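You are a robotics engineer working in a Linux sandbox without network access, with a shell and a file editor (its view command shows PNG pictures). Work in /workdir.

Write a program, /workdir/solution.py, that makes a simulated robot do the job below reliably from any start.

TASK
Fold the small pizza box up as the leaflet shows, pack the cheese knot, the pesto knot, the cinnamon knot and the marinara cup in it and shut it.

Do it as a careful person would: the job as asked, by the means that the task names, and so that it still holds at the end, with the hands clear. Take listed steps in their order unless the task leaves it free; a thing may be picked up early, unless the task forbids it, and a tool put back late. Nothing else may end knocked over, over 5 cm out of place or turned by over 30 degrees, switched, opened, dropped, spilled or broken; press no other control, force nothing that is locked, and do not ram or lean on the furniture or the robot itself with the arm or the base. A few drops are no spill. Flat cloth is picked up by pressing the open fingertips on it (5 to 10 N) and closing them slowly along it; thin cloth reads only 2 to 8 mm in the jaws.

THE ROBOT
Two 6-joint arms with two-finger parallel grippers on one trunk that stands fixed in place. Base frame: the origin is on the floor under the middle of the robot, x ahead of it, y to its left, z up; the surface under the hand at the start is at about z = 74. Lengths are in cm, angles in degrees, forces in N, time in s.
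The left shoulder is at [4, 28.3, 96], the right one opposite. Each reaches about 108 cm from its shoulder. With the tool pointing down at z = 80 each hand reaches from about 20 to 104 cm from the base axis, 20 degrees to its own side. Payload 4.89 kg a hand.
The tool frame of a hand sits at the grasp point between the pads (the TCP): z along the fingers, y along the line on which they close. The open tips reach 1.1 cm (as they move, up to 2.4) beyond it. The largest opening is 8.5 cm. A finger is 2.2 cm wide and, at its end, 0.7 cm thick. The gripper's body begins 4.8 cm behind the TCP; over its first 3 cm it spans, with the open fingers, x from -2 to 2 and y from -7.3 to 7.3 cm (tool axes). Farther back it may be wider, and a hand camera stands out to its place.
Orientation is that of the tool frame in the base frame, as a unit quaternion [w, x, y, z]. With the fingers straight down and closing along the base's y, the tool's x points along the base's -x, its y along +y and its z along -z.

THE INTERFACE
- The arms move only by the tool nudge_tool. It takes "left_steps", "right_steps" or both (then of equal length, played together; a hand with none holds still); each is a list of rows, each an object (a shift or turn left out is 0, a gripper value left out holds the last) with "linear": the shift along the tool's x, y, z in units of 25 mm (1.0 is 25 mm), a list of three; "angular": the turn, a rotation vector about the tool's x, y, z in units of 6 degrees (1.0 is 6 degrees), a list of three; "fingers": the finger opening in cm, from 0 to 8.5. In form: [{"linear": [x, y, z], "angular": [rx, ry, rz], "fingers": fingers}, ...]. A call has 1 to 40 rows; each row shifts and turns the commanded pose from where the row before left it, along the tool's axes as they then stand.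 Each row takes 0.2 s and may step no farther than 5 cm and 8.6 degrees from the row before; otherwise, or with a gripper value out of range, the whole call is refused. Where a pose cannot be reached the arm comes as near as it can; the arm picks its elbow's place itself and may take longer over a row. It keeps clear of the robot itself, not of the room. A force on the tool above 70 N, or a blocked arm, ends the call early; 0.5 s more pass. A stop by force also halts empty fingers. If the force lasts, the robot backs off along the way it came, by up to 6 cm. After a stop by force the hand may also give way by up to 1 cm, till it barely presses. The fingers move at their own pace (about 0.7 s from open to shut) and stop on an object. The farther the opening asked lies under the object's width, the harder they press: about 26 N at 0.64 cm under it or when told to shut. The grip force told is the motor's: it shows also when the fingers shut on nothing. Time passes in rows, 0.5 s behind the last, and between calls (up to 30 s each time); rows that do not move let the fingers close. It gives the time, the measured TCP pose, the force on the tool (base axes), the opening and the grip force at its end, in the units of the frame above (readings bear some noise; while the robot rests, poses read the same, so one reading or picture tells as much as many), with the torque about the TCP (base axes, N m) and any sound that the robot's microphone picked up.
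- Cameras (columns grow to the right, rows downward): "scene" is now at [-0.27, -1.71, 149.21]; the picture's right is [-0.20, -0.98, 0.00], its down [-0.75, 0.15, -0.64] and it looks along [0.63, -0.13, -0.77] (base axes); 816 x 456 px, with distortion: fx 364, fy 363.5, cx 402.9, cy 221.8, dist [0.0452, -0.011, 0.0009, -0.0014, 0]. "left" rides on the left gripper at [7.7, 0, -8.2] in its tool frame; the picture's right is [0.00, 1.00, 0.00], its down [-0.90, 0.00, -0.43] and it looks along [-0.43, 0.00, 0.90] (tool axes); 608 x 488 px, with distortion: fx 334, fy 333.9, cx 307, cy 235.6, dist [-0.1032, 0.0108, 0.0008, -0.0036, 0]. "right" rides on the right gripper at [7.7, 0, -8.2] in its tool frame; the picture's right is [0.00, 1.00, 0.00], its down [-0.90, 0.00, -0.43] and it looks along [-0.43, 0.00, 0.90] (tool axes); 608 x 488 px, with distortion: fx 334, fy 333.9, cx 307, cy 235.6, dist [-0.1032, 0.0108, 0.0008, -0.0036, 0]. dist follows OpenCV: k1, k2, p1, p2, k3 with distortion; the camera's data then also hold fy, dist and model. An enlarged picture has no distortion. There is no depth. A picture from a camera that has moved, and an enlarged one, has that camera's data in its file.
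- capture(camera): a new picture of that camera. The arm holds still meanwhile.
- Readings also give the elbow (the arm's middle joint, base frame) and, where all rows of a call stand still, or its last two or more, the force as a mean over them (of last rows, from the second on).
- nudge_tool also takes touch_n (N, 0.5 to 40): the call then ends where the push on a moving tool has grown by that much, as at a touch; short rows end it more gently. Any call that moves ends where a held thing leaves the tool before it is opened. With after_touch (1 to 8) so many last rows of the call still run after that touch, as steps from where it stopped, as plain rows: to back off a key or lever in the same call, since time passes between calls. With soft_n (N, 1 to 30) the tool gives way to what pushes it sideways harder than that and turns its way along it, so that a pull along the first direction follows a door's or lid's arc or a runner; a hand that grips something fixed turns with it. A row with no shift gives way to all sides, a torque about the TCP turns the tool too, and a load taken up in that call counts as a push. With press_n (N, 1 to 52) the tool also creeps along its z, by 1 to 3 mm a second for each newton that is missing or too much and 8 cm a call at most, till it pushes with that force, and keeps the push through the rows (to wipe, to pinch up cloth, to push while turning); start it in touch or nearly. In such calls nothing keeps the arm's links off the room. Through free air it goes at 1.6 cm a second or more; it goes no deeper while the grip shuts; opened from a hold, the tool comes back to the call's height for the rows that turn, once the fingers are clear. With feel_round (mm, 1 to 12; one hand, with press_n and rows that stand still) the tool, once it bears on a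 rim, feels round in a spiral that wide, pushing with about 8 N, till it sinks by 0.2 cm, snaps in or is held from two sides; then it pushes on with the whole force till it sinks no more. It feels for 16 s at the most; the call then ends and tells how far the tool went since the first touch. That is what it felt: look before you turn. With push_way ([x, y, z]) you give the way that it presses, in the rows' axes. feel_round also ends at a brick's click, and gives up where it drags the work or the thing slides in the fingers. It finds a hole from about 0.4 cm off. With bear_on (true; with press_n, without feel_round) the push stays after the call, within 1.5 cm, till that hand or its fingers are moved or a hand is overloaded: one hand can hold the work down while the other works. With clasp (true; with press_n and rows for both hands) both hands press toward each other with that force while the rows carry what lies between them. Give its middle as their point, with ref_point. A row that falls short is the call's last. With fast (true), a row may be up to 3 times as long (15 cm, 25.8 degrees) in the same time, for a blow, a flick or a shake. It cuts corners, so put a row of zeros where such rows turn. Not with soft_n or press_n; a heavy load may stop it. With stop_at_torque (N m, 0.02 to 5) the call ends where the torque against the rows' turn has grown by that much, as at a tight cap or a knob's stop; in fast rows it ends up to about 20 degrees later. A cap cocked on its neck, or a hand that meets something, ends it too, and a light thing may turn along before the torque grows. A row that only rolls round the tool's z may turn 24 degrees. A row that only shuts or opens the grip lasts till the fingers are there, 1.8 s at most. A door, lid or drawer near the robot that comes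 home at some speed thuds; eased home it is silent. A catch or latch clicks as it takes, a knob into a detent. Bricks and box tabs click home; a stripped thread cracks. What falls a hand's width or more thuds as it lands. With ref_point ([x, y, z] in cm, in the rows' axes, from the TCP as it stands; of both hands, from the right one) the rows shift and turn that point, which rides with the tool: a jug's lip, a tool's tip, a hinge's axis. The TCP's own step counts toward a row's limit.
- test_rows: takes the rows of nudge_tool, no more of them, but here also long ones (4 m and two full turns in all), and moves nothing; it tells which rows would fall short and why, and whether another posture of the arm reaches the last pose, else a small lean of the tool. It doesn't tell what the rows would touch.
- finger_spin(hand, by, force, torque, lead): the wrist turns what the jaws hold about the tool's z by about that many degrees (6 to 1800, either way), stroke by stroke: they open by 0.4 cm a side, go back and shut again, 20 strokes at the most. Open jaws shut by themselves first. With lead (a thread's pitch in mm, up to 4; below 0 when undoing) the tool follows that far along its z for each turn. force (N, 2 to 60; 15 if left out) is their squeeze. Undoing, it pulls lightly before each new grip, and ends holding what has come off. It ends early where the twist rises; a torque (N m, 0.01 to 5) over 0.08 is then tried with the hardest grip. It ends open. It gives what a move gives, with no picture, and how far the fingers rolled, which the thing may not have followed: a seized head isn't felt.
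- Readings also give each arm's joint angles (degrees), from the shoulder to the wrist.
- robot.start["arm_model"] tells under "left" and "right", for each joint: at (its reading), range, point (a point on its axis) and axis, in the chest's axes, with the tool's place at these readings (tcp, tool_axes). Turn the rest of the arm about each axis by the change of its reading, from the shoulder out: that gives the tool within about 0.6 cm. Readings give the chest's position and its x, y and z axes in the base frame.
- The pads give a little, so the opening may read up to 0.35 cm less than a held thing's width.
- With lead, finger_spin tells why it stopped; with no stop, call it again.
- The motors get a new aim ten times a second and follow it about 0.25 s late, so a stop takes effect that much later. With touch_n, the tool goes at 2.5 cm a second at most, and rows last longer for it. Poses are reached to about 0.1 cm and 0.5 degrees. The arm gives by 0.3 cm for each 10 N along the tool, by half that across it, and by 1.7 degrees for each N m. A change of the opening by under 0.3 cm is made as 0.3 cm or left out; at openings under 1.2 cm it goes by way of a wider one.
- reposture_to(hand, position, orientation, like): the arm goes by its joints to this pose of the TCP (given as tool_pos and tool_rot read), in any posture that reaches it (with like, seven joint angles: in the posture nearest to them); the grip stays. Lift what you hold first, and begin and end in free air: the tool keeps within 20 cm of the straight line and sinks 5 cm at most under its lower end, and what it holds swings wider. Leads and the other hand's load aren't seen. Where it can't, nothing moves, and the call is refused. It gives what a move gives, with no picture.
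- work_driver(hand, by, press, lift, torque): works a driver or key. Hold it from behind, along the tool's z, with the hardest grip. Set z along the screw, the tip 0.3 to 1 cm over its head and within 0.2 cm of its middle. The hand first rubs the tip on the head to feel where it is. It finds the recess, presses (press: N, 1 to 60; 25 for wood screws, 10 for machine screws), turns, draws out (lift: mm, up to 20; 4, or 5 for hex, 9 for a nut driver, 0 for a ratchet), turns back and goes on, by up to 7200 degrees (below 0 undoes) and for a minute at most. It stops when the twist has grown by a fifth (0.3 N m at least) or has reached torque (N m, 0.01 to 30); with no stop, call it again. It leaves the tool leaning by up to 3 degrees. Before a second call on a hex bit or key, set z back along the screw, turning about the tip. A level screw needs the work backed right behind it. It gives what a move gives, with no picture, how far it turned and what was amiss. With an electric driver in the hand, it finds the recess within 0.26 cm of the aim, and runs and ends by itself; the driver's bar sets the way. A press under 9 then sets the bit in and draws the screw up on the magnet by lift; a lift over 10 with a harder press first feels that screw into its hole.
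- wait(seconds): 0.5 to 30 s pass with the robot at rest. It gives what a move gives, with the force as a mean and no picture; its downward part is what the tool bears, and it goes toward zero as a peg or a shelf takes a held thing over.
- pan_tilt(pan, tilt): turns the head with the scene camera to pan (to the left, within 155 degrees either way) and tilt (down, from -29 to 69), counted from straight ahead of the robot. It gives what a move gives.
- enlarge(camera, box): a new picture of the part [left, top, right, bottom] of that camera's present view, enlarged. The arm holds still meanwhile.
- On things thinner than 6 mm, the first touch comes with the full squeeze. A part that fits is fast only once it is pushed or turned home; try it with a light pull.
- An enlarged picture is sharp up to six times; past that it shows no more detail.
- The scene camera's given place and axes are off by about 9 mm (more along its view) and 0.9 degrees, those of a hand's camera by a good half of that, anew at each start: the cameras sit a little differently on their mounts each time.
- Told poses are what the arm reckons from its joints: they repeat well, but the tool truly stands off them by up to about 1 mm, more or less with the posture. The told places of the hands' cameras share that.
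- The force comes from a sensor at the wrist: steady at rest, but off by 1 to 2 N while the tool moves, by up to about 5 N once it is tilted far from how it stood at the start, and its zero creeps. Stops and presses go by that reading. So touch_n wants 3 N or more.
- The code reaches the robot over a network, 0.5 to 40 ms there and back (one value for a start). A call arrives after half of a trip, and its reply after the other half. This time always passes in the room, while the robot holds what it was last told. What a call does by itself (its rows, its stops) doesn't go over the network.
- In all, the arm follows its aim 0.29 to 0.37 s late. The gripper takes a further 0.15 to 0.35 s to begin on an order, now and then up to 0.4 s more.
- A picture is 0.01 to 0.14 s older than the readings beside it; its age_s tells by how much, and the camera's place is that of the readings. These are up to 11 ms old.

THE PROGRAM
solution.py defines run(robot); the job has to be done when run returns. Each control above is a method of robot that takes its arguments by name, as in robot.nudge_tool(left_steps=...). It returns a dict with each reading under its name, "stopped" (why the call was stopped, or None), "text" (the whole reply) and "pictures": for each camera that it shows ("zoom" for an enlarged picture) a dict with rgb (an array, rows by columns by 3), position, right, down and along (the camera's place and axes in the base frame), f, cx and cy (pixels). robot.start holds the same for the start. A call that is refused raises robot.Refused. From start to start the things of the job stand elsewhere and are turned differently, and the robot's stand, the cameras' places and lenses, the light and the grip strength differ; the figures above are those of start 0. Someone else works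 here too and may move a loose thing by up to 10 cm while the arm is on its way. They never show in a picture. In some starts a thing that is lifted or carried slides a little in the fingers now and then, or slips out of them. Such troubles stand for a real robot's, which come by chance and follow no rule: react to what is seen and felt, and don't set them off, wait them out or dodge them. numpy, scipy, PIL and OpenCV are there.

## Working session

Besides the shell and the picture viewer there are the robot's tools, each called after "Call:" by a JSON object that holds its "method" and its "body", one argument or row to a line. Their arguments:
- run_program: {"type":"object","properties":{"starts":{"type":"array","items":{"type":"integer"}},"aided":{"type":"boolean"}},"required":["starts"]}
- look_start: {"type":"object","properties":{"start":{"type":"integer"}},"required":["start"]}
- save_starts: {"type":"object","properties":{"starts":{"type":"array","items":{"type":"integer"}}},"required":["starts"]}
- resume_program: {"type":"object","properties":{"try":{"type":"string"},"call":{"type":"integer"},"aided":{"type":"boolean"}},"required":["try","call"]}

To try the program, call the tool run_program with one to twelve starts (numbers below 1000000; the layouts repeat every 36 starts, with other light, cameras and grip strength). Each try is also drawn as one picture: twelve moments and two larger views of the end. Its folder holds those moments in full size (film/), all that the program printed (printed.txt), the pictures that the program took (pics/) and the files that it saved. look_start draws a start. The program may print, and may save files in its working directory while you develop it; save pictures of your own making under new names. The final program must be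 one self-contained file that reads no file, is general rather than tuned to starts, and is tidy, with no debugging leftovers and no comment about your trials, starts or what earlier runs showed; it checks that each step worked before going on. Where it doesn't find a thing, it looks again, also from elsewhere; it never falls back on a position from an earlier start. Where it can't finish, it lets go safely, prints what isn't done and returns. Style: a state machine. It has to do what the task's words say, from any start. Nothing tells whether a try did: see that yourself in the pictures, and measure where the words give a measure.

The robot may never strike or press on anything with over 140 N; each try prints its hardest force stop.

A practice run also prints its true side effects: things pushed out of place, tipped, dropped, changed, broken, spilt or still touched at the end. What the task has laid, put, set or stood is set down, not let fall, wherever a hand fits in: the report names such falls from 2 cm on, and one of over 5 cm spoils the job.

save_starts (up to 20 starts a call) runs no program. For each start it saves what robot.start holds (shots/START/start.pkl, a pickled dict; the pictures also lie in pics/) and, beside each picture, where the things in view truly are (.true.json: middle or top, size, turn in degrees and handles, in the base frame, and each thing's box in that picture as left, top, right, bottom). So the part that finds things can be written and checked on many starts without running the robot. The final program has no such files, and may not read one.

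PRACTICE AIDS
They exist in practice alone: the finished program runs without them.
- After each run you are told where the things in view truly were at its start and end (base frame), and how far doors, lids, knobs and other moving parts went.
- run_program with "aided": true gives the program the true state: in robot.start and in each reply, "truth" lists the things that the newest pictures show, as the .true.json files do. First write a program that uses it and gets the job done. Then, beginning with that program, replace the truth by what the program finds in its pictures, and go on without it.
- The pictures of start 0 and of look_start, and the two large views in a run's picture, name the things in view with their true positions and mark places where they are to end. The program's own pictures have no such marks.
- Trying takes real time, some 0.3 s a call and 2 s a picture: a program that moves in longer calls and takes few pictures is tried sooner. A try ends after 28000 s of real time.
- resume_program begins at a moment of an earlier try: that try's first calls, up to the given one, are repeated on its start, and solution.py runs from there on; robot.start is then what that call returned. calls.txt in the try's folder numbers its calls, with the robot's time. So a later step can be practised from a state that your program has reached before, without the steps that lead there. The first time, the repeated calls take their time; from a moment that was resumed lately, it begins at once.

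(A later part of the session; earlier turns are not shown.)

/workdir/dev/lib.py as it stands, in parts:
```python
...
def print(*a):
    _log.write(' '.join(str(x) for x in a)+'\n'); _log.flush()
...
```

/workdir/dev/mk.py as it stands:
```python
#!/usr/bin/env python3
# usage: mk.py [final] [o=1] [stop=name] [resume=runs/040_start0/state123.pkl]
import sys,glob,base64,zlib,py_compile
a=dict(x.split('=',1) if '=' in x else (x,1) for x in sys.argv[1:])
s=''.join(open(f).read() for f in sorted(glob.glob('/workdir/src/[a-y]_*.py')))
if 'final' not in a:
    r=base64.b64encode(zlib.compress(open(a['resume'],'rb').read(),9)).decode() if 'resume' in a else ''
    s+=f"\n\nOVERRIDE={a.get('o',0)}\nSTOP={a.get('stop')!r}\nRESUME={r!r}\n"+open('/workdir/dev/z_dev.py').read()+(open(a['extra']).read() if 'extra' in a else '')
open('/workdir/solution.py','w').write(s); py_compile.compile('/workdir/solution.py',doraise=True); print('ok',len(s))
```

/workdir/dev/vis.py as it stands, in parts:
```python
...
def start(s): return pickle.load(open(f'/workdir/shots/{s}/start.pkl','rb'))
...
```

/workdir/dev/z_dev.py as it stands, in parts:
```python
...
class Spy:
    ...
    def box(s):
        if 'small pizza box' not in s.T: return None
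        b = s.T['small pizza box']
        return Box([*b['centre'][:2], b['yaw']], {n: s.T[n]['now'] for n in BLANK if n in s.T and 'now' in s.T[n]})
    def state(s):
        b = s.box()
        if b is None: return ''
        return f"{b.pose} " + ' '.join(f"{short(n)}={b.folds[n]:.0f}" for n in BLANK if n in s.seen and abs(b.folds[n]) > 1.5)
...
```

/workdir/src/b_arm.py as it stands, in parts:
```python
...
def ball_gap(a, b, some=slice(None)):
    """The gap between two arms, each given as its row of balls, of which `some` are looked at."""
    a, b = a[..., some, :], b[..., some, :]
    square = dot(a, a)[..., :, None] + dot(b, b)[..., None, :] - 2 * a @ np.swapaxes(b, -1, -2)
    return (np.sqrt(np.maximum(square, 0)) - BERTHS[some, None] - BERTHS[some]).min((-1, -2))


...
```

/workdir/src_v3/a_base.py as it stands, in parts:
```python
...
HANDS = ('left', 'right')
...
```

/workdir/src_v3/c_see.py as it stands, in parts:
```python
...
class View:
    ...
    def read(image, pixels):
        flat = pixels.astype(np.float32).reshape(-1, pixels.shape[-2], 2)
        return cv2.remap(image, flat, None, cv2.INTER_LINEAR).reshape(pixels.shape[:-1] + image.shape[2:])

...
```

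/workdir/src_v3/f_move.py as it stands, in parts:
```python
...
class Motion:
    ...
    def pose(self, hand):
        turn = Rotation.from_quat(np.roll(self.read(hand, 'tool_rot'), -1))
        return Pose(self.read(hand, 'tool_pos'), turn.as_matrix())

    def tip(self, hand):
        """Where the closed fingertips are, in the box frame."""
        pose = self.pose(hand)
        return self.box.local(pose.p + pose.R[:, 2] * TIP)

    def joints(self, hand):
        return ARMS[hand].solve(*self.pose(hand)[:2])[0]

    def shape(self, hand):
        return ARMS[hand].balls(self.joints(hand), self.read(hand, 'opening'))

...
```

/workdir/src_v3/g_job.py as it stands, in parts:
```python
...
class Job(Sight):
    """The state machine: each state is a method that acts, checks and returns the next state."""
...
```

View /workdir/dev/ends_074.png

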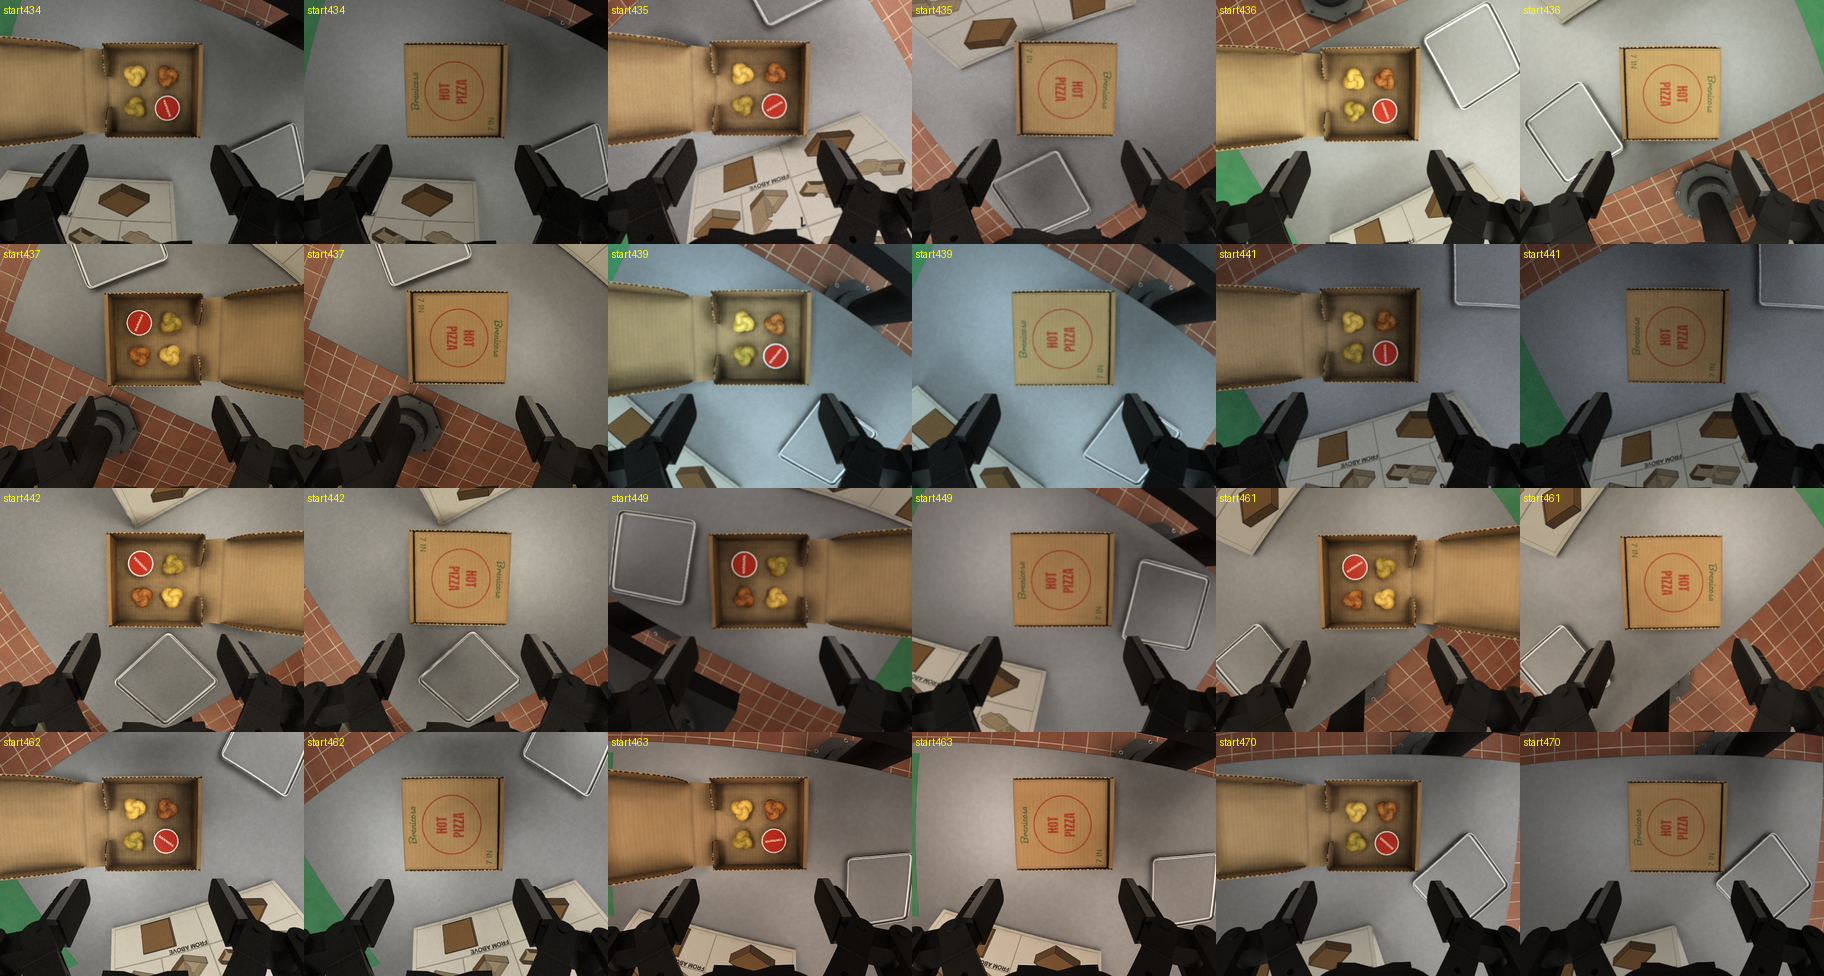

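```bash
cd /workdir && for s in 074_start436 074_start437; do ls runs/$s; wc -l runs/$s/calls.txt; n=$(grep -n -i "70 N\|stopped\|limit" runs/$s/calls.txt | head -1 | cut -d: -f1); echo "line $n"; if [ -n "$n" ]; then sed -n "$((n-14)),$((n+4))p" runs/$s/calls.txt | cut -c1-260; else head -60 runs/$s/calls.txt | cut -c1-200; fi; done; ls dev; cat dev/z_dev.py
```

```text
calls.txt
film
film.png
pics
printed.txt
solution.py
479 runs/074_start436/calls.txt
line 
1 2.0 s nudge_tool
2 2.1 s capture
3 3.7 s nudge_tool
4 3.7 s capture
5 5.8 s nudge_tool
6 5.9 s capture
7 8.0 s nudge_tool
8 8.1 s capture
9 11.1 s nudge_tool
10 11.2 s capture
11 13.4 s nudge_tool
12 16.6 s nudge_tool
13 16.7 s capture
14 19.1 s nudge_tool
15 27.3 s nudge_tool
16 27.4 s capture
17 30.7 s nudge_tool
18 34.2 s nudge_tool
19 34.3 s capture
20 38.0 s nudge_tool
21 38.1 s capture
22 41.0 s nudge_tool
23 41.1 s capture
24 47.0 s nudge_tool
25 47.0 s capture
26 50.1 s nudge_tool
27 53.0 s nudge_tool
28 53.0 s capture
29 53.1 s capture
30 58.3 s nudge_tool
31 60.1 s nudge_tool
32 62.2 s nudge_tool
33 68.3 s nudge_tool
34 69.6 s nudge_tool
35 70.6 s nudge_tool
36 73.9 s nudge_tool
37 75.8 s nudge_tool
38 77.5 s nudge_tool
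39 80.6 s nudge_tool
40 82.0 s nudge_tool
41 84.5 s nudge_tool
42 93.2 s nudge_tool
43 95.1 s nudge_tool
44 97.2 s nudge_tool
45 98.9 s nudge_tool
46 100.5 s nudge_tool
47 102.4 s nudge_tool
48 106.5 s nudge_tool
49 109.2 s nudge_tool
50 109.2 s capture
51 114.7 s nudge_tool
52 114.8 s capture
53 119.5 s nudge_tool
54 121.6 s nudge_tool
55 124.5 s nudge_tool
56 126.3 s nudge_tool
57 128.2 s nudge_tool
58 131.6 s nudge_tool
59 131.7 s capture
60 135.3 s nudge_tool
calls.txt
film
film.png
pics
printed.txt
solution.py
466 runs/074_start437/calls.txt
line 
1 2.0 s nudge_tool
2 2.1 s capture
3 3.9 s nudge_tool
4 3.9 s capture
5 5.7 s nudge_tool
6 5.7 s capture
7 7.4 s nudge_tool
8 7.5 s capture
9 10.7 s nudge_tool
10 10.8 s capture
11 14.1 s nudge_tool
12 14.2 s capture
13 22.6 s nudge_tool
14 22.6 s capture
15 25.4 s nudge_tool
16 27.3 s nudge_tool
17 27.3 s capture
18 31.1 s nudge_tool
19 31.1 s capture
20 34.1 s nudge_tool
21 34.1 s capture
22 40.6 s nudge_tool
23 40.6 s capture
24 47.4 s nudge_tool
25 50.1 s nudge_tool
26 50.1 s capture
27 50.1 s capture
28 55.4 s nudge_tool
29 57.2 s nudge_tool
30 59.3 s nudge_tool
31 65.6 s nudge_tool
32 66.9 s nudge_tool
33 68.2 s nudge_tool
34 71.5 s nudge_tool
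35 73.4 s nudge_tool
36 74.9 s nudge_tool
37 77.8 s nudge_tool
38 80.6 s nudge_tool
39 81.9 s nudge_tool
40 83.8 s nudge_tool
41 86.8 s nudge_tool
42 90.3 s nudge_tool
43 90.4 s capture
44 98.4 s nudge_tool
45 104.1 s nudge_tool
46 104.1 s capture
47 104.2 s capture
48 110.7 s nudge_tool
49 112.6 s nudge_tool
50 114.7 s nudge_tool
51 120.9 s nudge_tool
52 122.2 s nudge_tool
53 123.3 s nudge_tool
54 126.7 s nudge_tool
55 128.2 s nudge_tool
56 131.3 s nudge_tool
57 132.8 s nudge_tool
58 135.3 s nudge_tool
59 144.0 s nudge_tool
60 145.9 s nudge_tool
br.py
cal_self.py
cups.py
cups_067.pkl
cups_068.pkl
e1.py
e10.py
e11.py
e2.py
e3.py
e4.py
e5.py
e6.py
e7.py
e8.py
e9.py
ed.py
ends.py
ends_067.png
ends_068.png
ends_072.png
ends_074.png
explain.py
final_v1.py
final_v2.py
final_v3.py
final_v4.py
fs.py
fs2.py
grips.py
grips2.py
gx.py
kin.py
last.sh
ld.py
lg.sh
lib.py
log.txt
m1.py
m2.py
mk.py
mk.sh
mock.py
plan.py
rect.py
roll.py
sh.sh
t1.py
t2.py
t3.py
t4.py
t415.png
t434.png
t5.py
t6.py
t7.py
t8.py
tk.py
tm.py
tv.py
vis.py
x1.py
x_fore.py
x_grip.py
x_lift.py
x_oldb.py
x_push.py
x_push2.py
x_repick.py
x_self.py
z_dev.py


# ======================================================= development hook (not in the final program)
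import pickle, time, base64, zlib, builtins, traceback
np.set_printoptions(precision=2, suppress=True, linewidth=200)
_log = open('log.txt', 'w')
def L(*a): _log.write(' '.join(str(x) for x in a) + '\n'); _log.flush()
def print(*a): L('!!', *a)
def short(n): return ''.join(w[0] for w in n.split()).upper() if ' ' in n else n.upper()
class Spy:
    def __init__(s, robot):
        s.r, s.start, s.Refused, s.n, s.T, s.clock, s.lastmove = robot, robot.start, robot.Refused, 0, {}, 0, 0
        s.take(robot.start)
    def take(s, r):
        s.seen = set()
        for t in r.get('truth') or []:
            n = t['name'].replace('small pizza box ', '').replace('lid wing', 'wing').replace('lid flap', 'flap')
            s.T[n] = t; s.seen.add(n)
        if 'clock' in r: s.clock, s.lastmove = r['clock'], s.n
        return r
    def __getattr__(s, name):
        def call(**k):
            s.n += 1; r = s.take(getattr(s.r, name)(**k))
            if name != 'capture':
                extra = [l[:150] for l in r['text'].split('\n') if not l.startswith(('left_', 'right_', 'chest', 'head pan', 'clock', 'left joints', 'right joints', 'stops so far'))]
                J = s.job
                for h in HANDS:
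                    if h + '_steps' in k:
                        L(f"  [{s.n}] t={s.clock} {h[0]} n{len(k[h+'_steps'])} tip {J.box.local(A(r[h+'_tool_pos'])+Rotation.from_quat(np.roll(r[h+'_tool_rot'],-1)).as_matrix()[:,2]*TIP)} F {A(r[h+'_force'])@J.box.axes} op {r[h+'_opening']} gf {r[h+'_grasp_force']}", *extra, '|', s.state())
            return r
        return call
    def box(s):
        if 'small pizza box' not in s.T: return None
        b = s.T['small pizza box']
        return Box([*b['centre'][:2], b['yaw']], {n: s.T[n]['now'] for n in BLANK if n in s.T and 'now' in s.T[n]})
    def state(s):
        b = s.box()
        if b is None: return ''
        return f"{b.pose} " + ' '.join(f"{short(n)}={b.folds[n]:.0f}" for n in BLANK if n in s.seen and abs(b.folds[n]) > 1.5)
DATA = []
def compare(self, tag, names=()):
    t = self.robot.box()
    if t is None: L(f' ~ {tag}', self.box.pose, ' '.join(f"{short(n)} {self.box.folds[n]:.0f}" for n in names)); return
    L(f' ~ [{self.robot.n}] {tag} err', np.r_[t.local(self.box.origin)[:2], wrap(self.box.pose[2] - t.pose[2])], ' '.join(f"{short(n)} {self.box.folds[n]:.0f}/{t.folds[n]:.0f}" for n in names))
def cheat(self, names):
    t = self.robot.box()
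    if OVERRIDE and t is not None:
        self.box = self.box.folded({n: t.folds[n] for n in BLANK if n not in self.locked})
        if OVERRIDE > 1 or norm((self.box.pose - t.pose)[:2]) > 0.7: self.box = self.box.at(t.pose)
_picture, _locate, _inspect, _choose, _judge = Sight.picture, Sight.locate, Sight.inspect, Job.choose, Job.judge
def picture(self, hand):
    v = _picture(self, hand); t = self.robot.box()
    DATA.append(dict(n=self.robot.n, hand=hand, other=self.shape(OTHER[hand]), tag=getattr(self, 'tag', None), task=self.task and self.task.name, prior=(self.box.pose, self.box.folds), locked=self.locked,
                     truth=t and (t.pose, t.folds), seen=set(self.robot.seen), things={n: self.robot.T[n]['centre'] for n in THINGS if n in self.robot.T}, camera=dict(vars(self.cameras[hand]))))
    return v
def looked(original, tag):
    def wrapper(self, *a, **k):
        names = (a[0] if a else ()) if tag == 'inspect' else ()
        self.tag = (tag, names, self.robot.n); out = []
        try:
            out = original(self, *a, **k)
        except Trouble as e:
            L(' ~ FAILED', tag, e)
            if not OVERRIDE or 'free way' in str(e) or 'short' in str(e): raise
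            self.box = self.box.at(self.robot.box().pose)
        finally:
            self.tag = None
        compare(self, tag, names); cheat(self, names)
        return out
    return wrapper
def choose(self):
    if self.views: self.views = []; compare(self, 'survey'); L(' things', {short(n): p - self.robot.T[n]['centre'][:2] if n in self.robot.T else p for n, p in self.places.items()})
    state = dict(maps=np.round(self.room.maps * 4).clip(-127, 127).astype(np.int8), box=(self.box.pose, self.box.folds), cameras={h: vars(c) for h, c in self.cameras.items()}, places=self.places, done=self.done, locked=self.locked, reading={k: v for k, v in self.reading.items() if k.startswith(('left_', 'right_'))})
    pickle.dump(state, open(f'state{self.robot.lastmove}.pkl', 'wb')); pickle.dump(DATA, open('looks.pkl', 'wb'))
    t0 = time.time(); nxt = _choose(self)
    if nxt: L(f'== [{self.robot.lastmove}] t={self.robot.clock} {nxt.__name__} {self.task.name if nxt.__name__ not in ("slide_box", "give_up") else ""} box {self.box.pose}')
    if nxt and sum(map(len, self.failures.values())) > 7: return None
    if nxt and STOP and (STOP in self.done or sum(map(len, self.failures.values())) > 2): return None
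    return nxt
def judge(self, worked):
    L(' ~ judge', self.task.name, 'ok' if worked else 'NOT OK'); return _judge(self, worked)
Sight.picture, Sight.locate, Sight.inspect, Job.choose, Job.judge = picture, looked(_locate, 'locate'), looked(_inspect, 'inspect'), choose, judge
def run(robot):
    spy = Spy(robot); job = spy.job = Job(spy); t0 = time.process_time()
    if RESUME:
        s = pickle.loads(zlib.decompress(base64.b64decode(RESUME)))
        job.room.maps = s['maps'].astype(np.float32) / 4; job.box = Box(*s['box']); job.places.update(s['places']); job.done, job.locked = s['done'], s['locked']
        for h in HANDS: vars(job.cameras[h]).update(s['cameras'][h])
        job.find_blank = job.choose
    try:
        job.run()
    except Exception:
        L(traceback.format_exc()); raise
    finally:
        pickle.dump(DATA, open('looks.pkl', 'wb')); L(f'== END t={spy.clock} calls {spy.n} cpu {time.process_time() - t0:.0f}', spy.state())
```

```bash
cd /workdir && cat dev/x_push.py dev/x_push2.py; for r in 069 070 071; do echo == $r; ls runs/${r}_start416; tail -30 runs/${r}_start416/log.txt | cut -c1-220; done
```

```text
def run(robot):
    import builtins
    P = builtins.print
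    spy = Spy(robot); job = spy.job = Job(spy)
    for c in ('scene', 'left', 'right'): spy.capture(camera=c)
    job.box = spy.box(); P(spy.state())
    def show(tag):
        P(tag, *(f"{h[0]} tip {job.tip(h)} F {job.read(h,'force') @ job.box.axes} T {job.read(h,'torque')}" for h in HANDS), spy.state())
    show('start')
    hand = max(HANDS, key=lambda h: abs(job.tip(h)[0])); side = np.sign(job.tip(hand)[0])
    name = 'right side' if side > 0 else 'left side'; panel, reach = BLANK[name], width(name)
    crease, out = panel.hinge * (1, 1, 0), heading(panel.out)
    P(hand, name, reach, 'holder axis', job.box.axes.T @ job.pose(OTHER[hand]).R[:, 2], 'worker axis', job.box.axes.T @ job.pose(hand).R[:, 2])
    base = job.aim[hand]
    way = [shifted(base, job.box.axes @ (-out * 0.15 * k - UP * 0.03 * min(k, 1))) for k in range(1, 14)]
    for part in (way[:4], way[4:7], way[7:9], way[9:10], way[10:11], way[11:12], way[12:], way[12:], way[12:]):
        try: job.go(hand, part, step=0.16)
        except Trouble as e: P('STOP', e); show('after'); break
        spy.capture(camera='left'); show(len(part))
    P('gap', ball_gap(job.shape('left'), job.shape('right')))
    for c in ('scene', 'left', 'right'): spy.capture(camera=c)

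def run(robot):
    import builtins
    P = builtins.print
    spy = Spy(robot); job = spy.job = Job(spy)
    for c in ('scene', 'left', 'right'): spy.capture(camera=c)
    job.box = spy.box(); P(spy.state())
    def show(tag):
        P(tag, *(f"{h[0]} tip {job.tip(h)} F {job.read(h,'force') @ job.box.axes} T {job.read(h,'torque')}" for h in HANDS), spy.state())
    show('start')
    hand = max(HANDS, key=lambda h: abs(job.tip(h)[0])); side = np.sign(job.tip(hand)[0])
    name = 'right side' if side > 0 else 'left side'; panel, reach = BLANK[name], width(name)
    crease, out = panel.hinge * (1, 1, 0), heading(panel.out)
    P(hand, name, reach, 'holder axis', job.box.axes.T @ job.pose(OTHER[hand]).R[:, 2], 'worker axis', job.box.axes.T @ job.pose(hand).R[:, 2])
    base = job.aim[hand]
    way = [shifted(base, job.box.axes @ (-out * 0.15 * k - UP * 0.03 * min(k, 1))) for k in range(1, 14)]
    for rep in range(8):
        try: job.go(hand, way[:12], step=0.16, rest=2)
        except Trouble as e: P('STOP', e); show('after'); break
        spy.capture(camera='left'); show(rep)
        job.go(hand, [shifted(base, job.box.axes @ out * 0.3 + 0.3 * UP), base], step=1)
        spy.capture(camera='left'); moved = spy.box().pose - job.box.pose; job.box = spy.box()
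        base = shifted(base, A([*moved[:2], 0])); way = [shifted(w, A([*moved[:2], 0])) for w in way]
        job.go(hand, [base])
    P('gap', ball_gap(job.shape('left'), job.shape('right')))
    for c in ('scene', 'left', 'right'): spy.capture(camera=c)
== 069
calls.txt
film
film.png
log.txt
pics
printed.txt
solution.py
  [4] t=193.4 r n2 tip [-15.79  -0.47   0.13] F [-0.09  0.05  0.1 ] op 0.0 gf 26.8 | [  69.7  -11.  -152. ] RS=89 RFE=-32 LS=6
  [6] t=194.5 r n2 tip [-15.82  -0.37   0.32] F [ 0.05  0.09 -0.1 ] op 0.0 gf 27.2 | [  69.7  -11.  -152. ] RS=89 RFE=-32 LS=6
  [8] t=195.6 r n2 tip [-15.81  -0.43   0.74] F [ 0.14  0.26 -0.1 ] op 0.0 gf 26.8 | [  69.7  -11.  -152. ] RS=89 RFE=-32 LS=6
  [10] t=196.6 r n2 tip [-15.69  -0.41   1.22] F [-0.27 -0.08 -0.3 ] op 0.0 gf 26.6 | [  69.8  -11.  -152. ] RS=89 RFE=-32 LS=6
  [12] t=197.7 r n2 tip [-15.44  -0.44   1.84] F [-0.17  0.32 -0.2 ] op 0.0 gf 26.2 | [  69.8  -11.  -152. ] RS=89 RFE=-32 LS=6
  [14] t=198.8 r n2 tip [-15.05  -0.39   2.71] F [-0.27 -0.08 -0.4 ] op 0.0 gf 27.0 | [  69.8  -11.  -152. ] RS=89 RFE=-32 LS=6
== 070
calls.txt
film
film.png
log.txt
pics
printed.txt
solution.py
  [4] t=193.8 r n4 tip [-15.3   -0.42  -0.11] F [-4.38  0.07  0.7 ] op 0.0 gf 27.8 | [  69.7  -11.  -152. ] RS=89 RFE=-32 LS=6
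  [6] t=195.1 r n3 tip [-15.25  -0.44   0.12] F [-14.74   0.82   1.  ] op 0.0 gf 28.2 | [  69.7  -11.  -152. ] RS=89 RFE=-32 LS=9
  [8] t=196.2 r n2 tip [-15.23  -0.42   0.35] F [-24.22   0.88   2.6 ] op 0.0 gf 28.3 | [  69.7  -11.  -152. ] RS=89 RFE=-32 LS=11
  [10] t=197.0 r n1 tip [-15.23  -0.42   0.35] F [-27.38   1.54   2.9 ] op 0.0 gf 27.7 | [  69.7  -11.  -152. ] RS=89 RFE=-32 LS=11
  [12] t=197.9 r n1 tip [-15.15  -0.41   0.41] F [-30.05   0.57   3.4 ] op 0.0 gf 28.2 | [  69.7  -11.1 -152. ] RS=89 RFE=-32 LS=12
  [14] t=198.8 r n1 tip [-15.1   -0.36   0.6 ] F [-31.46   1.32   4.4 ] op 0.0 gf 27.7 | [  69.7  -11.1 -152. ] RS=89 RFE=-32 LS=14
  [16] t=199.7 r n1 tip [-15.04  -0.34   0.69] F [-34.36   3.32   5.  ] op 0.0 gf 27.9 | [  69.7  -11.1 -153. ] RS=89 RFE=-32 LS=15
  [18] t=200.5 r n1 tip [-15.04  -0.34   0.7 ] F [-33.96   3.45   5.2 ] op 0.0 gf 28.4 | [  69.6  -11.1 -153. ] RS=89 RFE=-32 LS=15
  [20] t=201.4 r n1 tip [-15.03  -0.33   0.7 ] F [-33.96   3.45   5.3 ] op 0.0 gf 27.6 | [  69.6  -11.1 -153. ] RS=89 RFE=-32 LS=15
== 071
calls.txt
film
film.png
log.txt
pics
printed.txt
solution.py
  [4] t=195.9 r n14 tip [-15.13  -0.35   0.6 ] F [-32.23   2.64   4.4 ] op 0.0 gf 27.9 | [  69.7  -11.1 -152. ] RS=89 RFE=-32 LS=14
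  [6] t=197.3 r n4 tip [-15.82  -0.48  -0.02] F [0.  0.  0.4] op 0.0 gf 27.3 | [  69.7  -11.1 -152. ] RS=89 RFE=-32 LS=9
  [8] t=198.2 r n1 tip [-15.74  -0.52  -0.1 ] F [-0.14 -0.26  1.1 ] op 0.0 gf 27.2 | [  69.7  -11.1 -152. ] RS=89 RFE=-32 LS=9
  [9] t=201.7 r n14 tip [-15.09  -0.46   0.62] F [-31.34   0.92   5.1 ] op 0.0 gf 28.2 | [  69.7  -11.1 -152. ] RS=89 RFE=-32 LS=17
  [11] t=203.1 r n4 tip [-15.79  -0.59  -0.11] F [-0.13  0.18  0.4 ] op 0.0 gf 27.1 | [  69.7  -11.1 -152. ] RS=89 RFE=-32 LS=9
  [13] t=204.0 r n1 tip [-15.8   -0.59  -0.11] F [-0.13  0.18  0.4 ] op 0.0 gf 27.5 | [  69.7  -11.1 -152. ] RS=89 RFE=-32 LS=9
  [14] t=207.5 r n14 tip [-15.1   -0.54   0.59] F [-31.88   0.75   5.5 ] op 0.0 gf 27.6 | [  69.7  -11.1 -153. ] RS=89 RFE=-32 LS=16
  [16] t=208.9 r n4 tip [-15.79  -0.63  -0.1 ] F [-0.22  0.23  0.5 ] op 0.0 gf 27.0 | [  69.7  -11.1 -153. ] RS=89 RFE=-32 LS=8
  [18] t=209.8 r n1 tip [-15.79  -0.89  -0.08] F [-0.04  0.13  0.4 ] op 0.0 gf 26.3 | [  69.7  -11.1 -153. ] RS=89 RFE=-32 LS=8
  [19] t=213.2 r n14 tip [-15.08  -0.88   0.6 ] F [-32.11   0.42   5.6 ] op 0.0 gf 27.7 | [  69.7  -11.1 -153. ] RS=89 RFE=-32 LS=16
  [21] t=214.7 r n4 tip [-15.75  -1.02  -0.11] F [0.05 0.54 1.1 ] op 0.0 gf 27.2 | [  69.7  -11.1 -153. ] RS=89 RFE=-32 LS=8
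  [23] t=215.6 r n1 tip [-15.77  -1.02  -0.11] F [-0.22  0.23  0.7 ] op 0.0 gf 26.7 | [  69.7  -11.1 -153. ] RS=89 RFE=-32 LS=8
  [24] t=219.0 r n14 tip [-15.05  -0.94   0.65] F [-31.39   0.28   5.4 ] op 0.0 gf 27.9 | [  69.7  -11.1 -153. ] RS=89 RFE=-32 LS=17
  [26] t=220.5 r n4 tip [-15.75  -0.97  -0.09] F [0.09 0.18 1.1 ] op 0.0 gf 27.3 | [  69.7  -11.1 -153. ] RS=89 RFE=-32 LS=9
  [28] t=221.4 r n1 tip [-15.76  -0.98  -0.09] F [0.09 0.18 0.9 ] op 0.0 gf 27.5 | [  69.7  -11.1 -153. ] RS=89 RFE=-32 LS=9
  [29] t=224.8 r n14 tip [-15.08  -1.01   0.61] F [-31.62   0.28   5.7 ] op 0.0 gf 28.2 | [  69.7  -11.1 -153. ] RS=89 RFE=-32 LS=16
  [31] t=226.3 r n4 tip [-15.75  -1.04  -0.13] F [ 0.09 -0.05  0.9 ] op 0.0 gf 26.7 | [  69.7  -11.1 -153. ] RS=89 RFE=-32 LS=8
  [33] t=227.2 r n1 tip [-15.77  -1.04  -0.13] F [ 0.09 -0.05  0.9 ] op 0.0 gf 27.2 | [  69.7  -11.1 -153. ] RS=89 RFE=-32 LS=8
  [34] t=230.6 r n14 tip [-15.04  -1.05   0.63] F [-31.48   0.1    5.2 ] op 0.0 gf 27.7 | [  69.7  -11.1 -153. ] RS=89 RFE=-32 LS=17
  [36] t=232.1 r n4 tip [-15.75  -1.08  -0.13] F [-0.31  0.05  0.7 ] op 0.0 gf 26.6 | [  69.7  -11.1 -153. ] RS=89 RFE=-32 LS=8
  [38] t=233.0 r n1 tip [-15.76  -1.11  -0.13] F [-0.31  0.05  0.8 ] op 0.0 gf 26.9 | [  69.7  -11.1 -153. ] RS=89 RFE=-32 LS=8
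  [39] t=236.4 r n14 tip [-15.07  -1.08   0.57] F [-31.71   0.11   5.3 ] op 0.0 gf 28.1 | [  69.7  -11.1 -153. ] RS=89 RFE=-32 LS=16
  [41] t=237.9 r n4 tip [-15.69  -1.17  -0.09] F [-0.36 -0.04  0.7 ] op 0.0 gf 27.2 | [  69.7  -11.1 -153. ] RS=89 RFE=-32 LS=8
  [43] t=238.8 r n1 tip [-15.72  -1.17  -0.09] F [-0.31  0.05  0.5 ] op 0.0 gf 26.7 | [  69.7  -11.1 -153. ] RS=89 RFE=-32 LS=8
```

```bash
cd /workdir && cat > dev/seq.py <<'E'
import sys
for r in sys.argv[1:]:
    rows=[l.split() for l in open(f'/workdir/runs/{r}/calls.txt')]
    t0=0; line=''; print(r)
    for k,(n,t,_,name,*rest) in enumerate(rows):
        t=float(t)
        line+=' C' if name=='capture' else f' {t-t0:.1f}'
        t0=t
        if name=='capture' and rows[k-1][3]=='capture': print(line); line=f'[{int(n)+1}]'
    print(line)
E
python3 dev/seq.py 074_start436 074_start437 | cut -c1-230
```

```text
074_start436
 2.0 C 1.6 C 2.1 C 2.1 C 3.0 C 2.2 3.2 C 2.4 8.2 C 3.3 3.5 C 3.7 C 2.9 C 5.9 C 3.1 2.9 C C
[30] 5.2 1.8 2.1 6.1 1.3 1.0 3.3 1.9 1.7 3.1 1.4 2.5 8.7 1.9 2.1 1.7 1.6 1.9 4.1 2.7 C 5.5 C 4.7 2.1 2.9 1.8 1.9 3.4 C 3.6 1.9 C C
[64] 5.6 1.9 2.0 6.2 1.3 1.1 3.3 1.2 1.5 3.1 1.5 1.9 3.2 2.8 2.1 1.9 1.3 C 2.3 1.3 C C
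[86] 5.5 1.9 2.1 6.1 1.3 1.0 3.3 3.1 1.7 2.5 8.7 1.8 2.1 1.7 1.5 2.1 3.3 2.6 C 3.6 2.9 C C
[109] 5.2 1.8 2.0 4.7 7.7 2.0 3.5 0.9 1.7 1.3 1.8 3.4 C 3.6 1.9 C C
[126] 5.2 1.8 2.1 4.5 7.7 2.1 3.5 0.9 1.6 1.3 1.9 3.4 C 2.6 1.9 C C
[143] 5.3 1.7 2.1 4.6 7.7 2.1 3.5 0.8 1.7 1.3 1.9 3.6 2.0 C 6.0 4.4 C C
[161] 5.2 1.9 2.0 4.6 7.7 2.1 3.4 0.9 1.7 1.3 1.9 3.3 2.1 C 6.1 2.9 C C
[179] 5.2 1.8 2.1 6.1 1.3 1.1 2.5 3.3 2.8 2.1 8.7 1.9 3.1 1.2 1.5 1.9 2.2 C 5.3 C 4.8 2.1 8.7 5.6 2.1 1.7 3.4 C 2.7 2.6 C C
[211] 5.6 1.9 2.0 4.4 5.2 3.0 0.9 1.3 1.2 1.3 2.6 1.6 1.7 1.9 2.4 2.4 1.6 2.9 2.1 1.2 2.1 3.8 2.0 1.1 2.1 2.0 2.3 2.3 1.7 1.3 2.0 1.8 1.3 C 2.1 2.4 C C
[249] 5.5 1.9 2.1 6.2 1.3 1.1 3.2 2.9 1.5 1.1 3.5 2.9 1.4 2.1 8.7 1.9 2.1 1.6 1.5 2.2 2.7 1.7 C 5.2 1.7 C C
[276] 5.2 1.9 2.1 6.1 1.3 1.1 3.3 1.9 2.9 1.4 1.5 8.7 1.9 2.1 1.7 1.4 1.9 2.4 2.2 C 6.0 1.5 C C
[300] 5.2 1.8 2.1 6.1 1.3 1.1 3.3 1.9 1.2 2.9 1.5 2.1 8.7 1.9 2.0 1.7 1.5 1.9 3.7 3.4 C 6.0 2.7 C 4.8 2.1 8.7 5.7 1.8 1.7 3.4 C 6.9 2.5 C C
[336] 5.2 1.9 2.1 4.7 1.7 3.9 2.5 1.8 2.0 1.3 1.9 2.6 C 6.9 3.3 C C
[353] 5.2 1.8 2.1 7.9 6.3 5.1 5.0 1.3 1.8 3.6 1.3 C 3.6 4.2 C 5.6 2.3 2.5 2.2 2.4 0.9 1.1 1.0 2.4 1.1 1.0 2.3 1.1 1.1 1.5 2.8 2.1 1.6 1.6 1.9 1.9 2.4 C 6.9 2.3 C 4.7 2.3 2.9 2.2 1.1 1.1 2.5 2.5 1.0 1.1 2.5 1.1 1.0 1.5 2.9 2.5 1.5 
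[463] 4.6 2.2 2.0 9.6 6.3 3.0 1.5 2.7 2.3 1.5 1.4 2.5 1.9 2.1 1.7 3.5 C
074_start437
 2.0 C 1.8 C 1.8 C 1.7 C 3.2 C 3.3 C 8.4 C 2.8 1.9 C 3.8 C 3.0 C 6.5 C 6.8 2.7 C C
[28] 5.3 1.8 2.1 6.3 1.3 1.3 3.3 1.9 1.5 2.9 2.8 1.3 1.9 3.0 3.5 C 8.0 5.7 C C
[48] 6.5 1.9 2.1 6.2 1.3 1.1 3.4 1.5 3.1 1.5 2.5 8.7 1.9 2.1 1.8 1.5 2.1 3.1 1.7 C 6.1 C 4.8 2.3 3.7 1.9 1.7 4.6 C 6.6 1.9 C C
[81] 5.2 1.9 2.1 6.2 1.4 1.1 3.3 1.5 3.1 1.7 0.9 3.5 3.1 1.5 2.5 8.7 1.9 2.1 1.7 1.5 1.9 2.6 1.7 C 3.9 2.3 C C
[109] 6.2 1.8 2.1 4.6 7.8 2.1 3.5 0.9 1.7 1.3 1.9 3.6 1.7 C 3.9 5.7 C C
[127] 5.2 1.8 2.1 4.6 7.8 2.1 3.5 0.9 1.7 1.3 1.9 2.8 2.1 C 3.9 2.5 C C
[145] 5.3 1.8 2.1 4.7 7.7 2.1 3.5 0.9 1.7 1.3 1.9 3.0 3.3 C 3.7 2.9 C C
[163] 5.2 1.9 2.1 4.6 7.7 2.1 3.5 0.9 2.7 1.3 1.9 3.0 3.3 C 3.2 2.6 C C
[181] 6.5 1.9 2.1 5.3 1.3 1.1 2.5 1.3 3.3 2.9 1.9 8.8 1.9 3.1 1.3 1.5 2.1 3.0 C 4.3 2.8 C C
[204] 5.2 1.8 2.1 4.3 5.3 2.1 1.0 1.3 1.3 1.3 2.5 1.7 1.7 1.5 1.7 1.8 2.4 2.9 1.9 1.1 2.3 3.1 2.1 0.9 2.2 2.1 2.1 2.1 1.7 1.3 1.9 2.8 2.9 C 3.5 3.7 C C
[242] 5.2 1.9 2.1 6.2 1.3 1.1 3.3 1.3 1.3 2.9 1.5 1.5 8.7 1.9 2.1 1.8 1.7 1.9 4.3 3.3 C 6.0 4.9 C C
[267] 6.4 1.7 2.1 6.2 1.3 1.1 3.4 2.9 1.5 2.1 8.7 1.9 2.1 1.7 1.5 2.1 3.8 3.1 C 4.0 C 4.8 2.5 3.0 2.1 1.7 3.0 2.1 C 5.9 3.5 C C
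[300] 5.6 1.7 2.1 6.2 1.4 1.1 3.3 1.7 1.5 2.9 1.5 2.1 8.7 1.9 2.1 1.7 1.5 2.2 3.6 2.8 C 3.2 2.8 C C
[325] 5.3 1.8 2.1 4.7 1.7 4.9 2.5 2.1 1.1 1.3 1.9 1.8 C 4.0 1.7 C C
[342] 5.2 1.8 2.1 7.9 6.3 5.1 4.1 1.3 1.9 2.2 3.1 C 3.8 2.3 C 4.8 2.1 2.5 1.1 1.1 2.5 1.1 1.1 2.5 2.5 1.1 1.2 2.5 1.1 1.1 1.5 2.9 2.3 1.6 1.7 1.9 1.9 3.0 C 5.5 C 4.7 2.1 2.3 2.5 2.5 1.1 1.1 2.5 1.1 1.1 2.6 1.1 1.1 1.5 2.9 1.7 1.6 
[449] 4.7 2.0 2.1 9.6 6.3 3.1 1.5 2.7 2.3 1.6 1.5 2.5 1.9 2.1 1.7 3.1 3.5 C
```

```bash
cd /workdir && cat > dev/x_show.py <<'E'

def run(robot):
    import builtins
    P = builtins.print
    P(robot.start['text'][:1500])
    spy = Spy(robot); job = spy.job = Job(spy)
    for c in ('scene', 'left', 'right'): spy.capture(camera=c)
    job.box = spy.box(); P(spy.state())
    for h in HANDS: P(h, 'tip', job.tip(h), 'F', job.read(h,'force') @ job.box.axes, 'T', job.read(h,'torque'), 'axis', job.box.axes.T @ job.pose(h).R[:, 2], 'x', job.box.axes.T @ job.pose(h).R[:, 0], 'q', job.joints(h))
    P('gap', ball_gap(job.shape('left'), job.shape('right')))
E
python3 dev/mk.py extra=dev/x_show.py
```

```text
ok 106378
```

Call:
{"method": "resume_program", "body": {
  "try": "074_start436",
  "call": 76,
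  "aided": true
}}

```text
start 436: the program ran to its end; ended at 172 s after 3 calls; force stops 1, the hardest at 70 N; side effects: knot box is still touched; picture: runs/075_start436/film.png
truly, at the start (base frame, cm): small pizza box middle [79.4, -19.2, 74.1], turned 178.0 degrees; cheese knot middle [72.0, 12.1, 75.7], turned 6.0 degrees; small pizza box inside top [79.4, -19.4, 74.3], turned 178.0 degrees; pesto knot middle [80.4, 12.9, 75.7], turned 56.0 degrees; cinnamon knot middle [71.2, 20.5, 75.7], turned 106.0 degrees; marinara cup middle [79.6, 21.3, 75.7], turned 6.0 degrees; small pizza box right back ear middle [67.3, -31.0, 74.1], turned to 0.0 degrees (shut 90.0, open 0.0); small pizza box right side middle [67.7, -18.8, 74.1], turned to 0.0 degrees (shut 90.0, open 0.0); order tray middle [75.8, 16.7, 74.6], turned 6.0 degrees; small pizza box right lid wing middle [67.9, -43.1, 74.1], turned to 0.0 degrees (shut 90.0, open 0.0); small pizza box right front ear middle [68.1, -6.6, 74.1], turned to -0.0 degrees (shut 90.0, open 0.0); small pizza box back wall middle [79.0, -31.4, 74.1], turned to -0.0 degrees (shut 90.0, open 0.0); small pizza box lid middle [78.6, -43.1, 74.1], turned to 0.0 degrees (shut 90.0, open 0.0); small pizza box front wall middle [79.8, -7.0, 74.1], turned to -0.0 degrees (shut 90.0, open 0.0); small pizza box inner wall middle [79.9, -1.3, 74.1], turned to -0.0 degrees (shut 90.0, open 0.0); small pizza box wall top middle [79.8, -4.1, 74.1], turned to -0.0 degrees (shut 90.0, open 0.0)
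truly, at the end (base frame, cm): small pizza box middle [73.0, -28.6, 74.1], turned -166.0 degrees; small pizza box inside top [73.0, -28.7, 74.3], turned -166.0 degrees; small pizza box left side middle [84.3, -25.6, 74.2], turned to 0.0 degrees (shut 90.0, open 0.0); small pizza box right side middle [64.1, -30.9, 76.7], turned to 89.5 degrees (shut 90.0, open 0.0); small pizza box front wall middle [69.9, -16.7, 74.2], turned to 0.1 degrees (shut 90.0, open 0.0); small pizza box right front ear middle [59.5, -20.0, 76.7], turned to -36.0 degrees (shut 90.0, open 0.0); small pizza box wall top middle [69.2, -13.9, 74.2], turned to 0.0 degrees (shut 90.0, open 0.0); small pizza box left front ear middle [81.3, -13.8, 74.2], turned to 0.0 degrees (shut 90.0, open 0.0); small pizza box left back ear middle [87.4, -37.4, 74.2], turned to 0.1 degrees (shut 90.0, open 0.0); small pizza box inner wall middle [68.5, -11.2, 74.2], turned to -0.0 degrees (shut 90.0, open 0.0); small pizza box back wall middle [76.1, -40.4, 74.1], turned to 0.0 degrees (shut 90.0, open 0.0); small pizza box right back ear middle [65.4, -42.5, 76.7], turned to -36.0 degrees (shut 90.0, open 0.0); box leaflet middle [110.2, -15.1, 87.3], turned -86.0 degrees; small pizza box left lid wing middle [89.4, -49.4, 74.2], turned to 0.0 degrees (shut 90.0, open 0.0); small pizza box lid middle [79.0, -51.7, 74.1], turned to -0.0 degrees (shut 90.0, open 0.0); small pizza box right lid wing middle [68.7, -54.7, 74.2], turned to 0.0 degrees (shut 90.0, open 0.0)
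truly, parts that move: small pizza box right back ear turns from 90 (shut) to 0 (open) degrees: 0 at the start, -68.5 to 0.1 on the way, -36 at the end; small pizza box right side turns from 90 (shut) to 0 (open) degrees: 0 at the start, 0 to 157.9 on the way, 89.5 at the end; small pizza box right lid wing turns from 90 (shut) to 0 (open) degrees: 0 at the start, 0 to 0 on the way, 0 at the end; small pizza box right front ear turns from 90 (shut) to 0 (open) degrees: -0 at the start, -68.6 to -0 on the way, -36 at the end; small pizza box back wall turns from 90 (shut) to 0 (open) degrees: -0 at the start, -0 to -0 on the way, 0 at the end; small pizza box lid turns from 90 (shut) to 0 (open) degrees: 0 at the start, 0 to 0 on the way, -0 at the end; small pizza box front wall turns from 90 (shut) to 0 (open) degrees: -0 at the start, -0 to 0.1 on the way, 0.1 at the end; small pizza box inner wall turns from 90 (shut) to 0 (open) degrees: -0 at the start, -0 to -0 on the way, -0 at the end
clock: 171.1
left_tool_pos: [69.73, -24.87, 76.89]
left_tool_rot: [0.216, 0.57, 0.776, -0.163]
left_force: [0.8, 1.2, 1.6]
left_mean force: [-18.66, 7.26, 51.99]
left_torque: [-0.06, 0.16, -0.1]
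left_opening: 0.0
left_grasp_force: 27.4
left_joint angles: [32.9, 64.0, 0.0, 58.8, 147.8, 70.3, -35.3]
left_elbow: [37.71, 20.69, 114.6]
right_tool_pos: [87.72, -24.07, 76.44]
right_tool_rot: [0.018, -0.153, 0.988, 0.001]
right_force: [-0.5, 0.1, -0.3]
right_mean force: [25.0, 5.55, 1.15]
right_torque: [-0.01, -0.09, -0.01]
right_opening: 0.0
right_grasp_force: 29.5
right_joint angles: [3.1, 59.4, 0.0, 56.8, 118.3, 89.7, -14.6]
right_elbow: [42.51, -39.4, 117.59]
right joints allow a turn about the tool's z of: [190.0, -160.0]
chest position: [0.0, 0.02, 95.99]
chest axes: [[1.0, -0.0001, 0.0001], [0.0001, 1.0, -0.0001], [-0.0001, 0.0001, 1.0]]
head pan, tilt: [-2.6, 43.8]
stops so far: 1, the hardest at 70 N
stopped in row 14 (left hand): the force on the tool passed its limit at 70 N (the readings are from after the stop); the commanded pose is now the measured one
[  73.   -28.6 -166. ] RS=90 RFE=-36 RBE=-36
left tip [ 2.21 -3.18  0.87] F [-1.07 -0.97  1.6 ] T [-0.06  0.16 -0.1 ] axis [-0.02  0.52 -0.85] x [ 0.05 -0.85 -0.52] q [ 32.87  64.06  58.77 147.73  70.24 -35.33]
right tip [-15.46  -0.83   0.07] F [ 0.46 -0.22 -0.3 ] T [-0.01 -0.09 -0.01] axis [-0.04  0.   -1.  ] x [ 1.    0.06 -0.04] q [  3.06  59.37  56.95 118.37  89.68 -14.54]
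gap 4.64755309693378
```

Call:
{"method": "resume_program", "body": {
  "try": "074_start437",
  "call": 37,
  "aided": true
}}

```text
start 437: the program ran to its end; ended at 78 s after 3 calls; force stops 1, the hardest at 70 N; side effects: knot box is still touched; picture: runs/076_start437/film.png
truly, at the start (base frame, cm): small pizza box middle [78.0, -23.2, 74.1], turned 166.0 degrees; cheese knot middle [82.9, 13.7, 75.7], turned -44.0 degrees; small pizza box inside top [77.9, -23.4, 74.3], turned 166.0 degrees; pesto knot middle [89.0, 7.9, 75.7], turned 6.0 degrees; cinnamon knot middle [88.7, 19.8, 75.7], turned 56.0 degrees; marinara cup middle [94.8, 14.0, 75.7], turned -44.0 degrees; small pizza box back wall middle [75.0, -35.1, 74.1], turned to -0.0 degrees (shut 90.0, open 0.0); small pizza box lid middle [72.2, -46.5, 74.1], turned to 0.0 degrees (shut 90.0, open 0.0); small pizza box right back ear middle [63.7, -32.2, 74.1], turned to 0.0 degrees (shut 90.0, open 0.0); small pizza box right lid wing middle [61.7, -44.2, 74.1], turned to 0.0 degrees (shut 90.0, open 0.0); small pizza box left lid wing middle [82.5, -49.4, 74.1], turned to 0.0 degrees (shut 90.0, open 0.0); small pizza box left back ear middle [86.4, -37.9, 74.1], turned to 0.0 degrees (shut 90.0, open 0.0); small pizza box lid flap middle [69.5, -57.4, 74.1], turned to 0.0 degrees (shut 90.0, open 0.0); small pizza box right side middle [66.6, -20.4, 74.1], turned to 0.0 degrees (shut 90.0, open 0.0); order tray middle [88.8, 13.9, 74.6], turned -44.0 degrees; small pizza box left side middle [89.3, -26.1, 74.1], turned to 0.0 degrees (shut 90.0, open 0.0)
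truly, at the end (base frame, cm): small pizza box middle [79.1, -23.8, 74.1], turned 164.0 degrees; small pizza box inside top [79.1, -24.0, 74.3], turned 164.0 degrees; pesto knot middle [89.0, 7.9, 75.7], turned 6.0 degrees; marinara cup middle [94.8, 14.0, 75.7], turned -44.0 degrees; small pizza box right side middle [67.8, -20.7, 74.2], turned to 0.0 degrees (shut 90.0, open 0.0); small pizza box back wall middle [75.8, -35.6, 74.1], turned to 0.0 degrees (shut 90.0, open 0.0); small pizza box left side middle [90.4, -27.0, 74.2], turned to 0.0 degrees (shut 90.0, open 0.0); small pizza box left back ear middle [87.1, -38.7, 74.2], turned to 0.1 degrees (shut 90.0, open 0.0); small pizza box right front ear middle [71.1, -8.9, 74.2], turned to 0.0 degrees (shut 90.0, open 0.0); small pizza box right back ear middle [64.6, -32.4, 74.2], turned to 0.1 degrees (shut 90.0, open 0.0); small pizza box front wall middle [82.4, -12.1, 74.2], turned to 0.1 degrees (shut 90.0, open 0.0); small pizza box left front ear middle [93.7, -15.2, 74.2], turned to 0.0 degrees (shut 90.0, open 0.0); small pizza box wall top middle [83.2, -9.3, 74.2], turned to -0.0 degrees (shut 90.0, open 0.0); small pizza box lid middle [72.7, -46.9, 74.1], turned to -0.0 degrees (shut 90.0, open 0.0); small pizza box inner wall middle [83.9, -6.5, 74.2], turned to -0.0 degrees (shut 90.0, open 0.0); small pizza box left lid wing middle [82.9, -50.1, 74.2], turned to 0.0 degrees (shut 90.0, open 0.0)
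truly, parts that move: small pizza box back wall turns from 90 (shut) to 0 (open) degrees: -0 at the start, -0 to -0 on the way, 0 at the end; small pizza box lid turns from 90 (shut) to 0 (open) degrees: 0 at the start, 0 to 0 on the way, -0 at the end; small pizza box right back ear turns from 90 (shut) to 0 (open) degrees: 0 at the start, 0 to 0.1 on the way, 0.1 at the end; small pizza box right lid wing turns from 90 (shut) to 0 (open) degrees: 0 at the start, 0 to 0 on the way, 0 at the end; small pizza box left lid wing turns from 90 (shut) to 0 (open) degrees: 0 at the start, 0 to 0 on the way, 0 at the end; small pizza box left back ear turns from 90 (shut) to 0 (open) degrees: 0 at the start, 0 to 0.1 on the way, 0.1 at the end; small pizza box lid flap turns from 90 (shut) to 0 (open) degrees: 0 at the start, 0 to 0 on the way, 0 at the end; small pizza box right side turns from 90 (shut) to 0 (open) degrees: 0 at the start, 0 to 0 on the way, 0 at the end
clock: 77.8
left_tool_pos: [64.66, -19.7, 77.78]
left_tool_rot: [-0.005, 0.992, -0.122, -0.014]
left_force: [0.3, -0.3, 0.4]
left_torque: [0.05, 0.06, 0.01]
left_opening: 0.0
left_grasp_force: 23.6
left_joint angles: [37.3, 62.9, 0.0, 46.6, 107.8, 89.7, -156.7]
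left_elbow: [35.7, 18.5, 115.4]
right_tool_pos: [80.07, -28.03, 76.91]
right_tool_rot: [0.146, -0.605, 0.777, 0.095]
right_force: [-1.6, -0.3, 6.8]
right_torque: [-0.13, 0.15, 0.04]
right_opening: 0.0
right_grasp_force: 22.1
right_joint angles: [-5.9, 47.1, 0.0, 84.7, 136.6, 70.5, -80.8]
right_elbow: [37.11, -44.51, 124.9]
left joints allow a turn about the tool's z of: [10.0, -330.0]
chest position: [-0.01, -0.0, 95.99]
chest axes: [[1.0, 0.0001, 0.0002], [-0.0001, 1.0, -0.0001], [-0.0002, 0.0001, 1.0]]
head pan, tilt: [13.9, 35.9]
stops so far: 1, the hardest at 70 N
stopped in row 12 (right hand): the force on the tool passed its limit at 70 N (the readings are from after the stop); the commanded pose is now the measured one
[ 79.1 -23.8 164. ] 
left tip [15.08  0.03  1.41] F [-0.37  0.21  0.4 ] T [0.05 0.06 0.01] axis [ 0.03 -0.01 -1.  ] x [-1.   -0.03 -0.03] q [  37.3    62.87   46.68  107.88   89.69 -156.73]
right tip [-2.14  2.99  0.68] F [1.46 0.73 6.8 ] T [-0.13  0.15  0.04] axis [-0.02 -0.34 -0.94] x [-0.03  0.94 -0.34] q [ -5.88  47.13  84.62 136.5   70.49 -80.87]
gap 4.137543988139049
```

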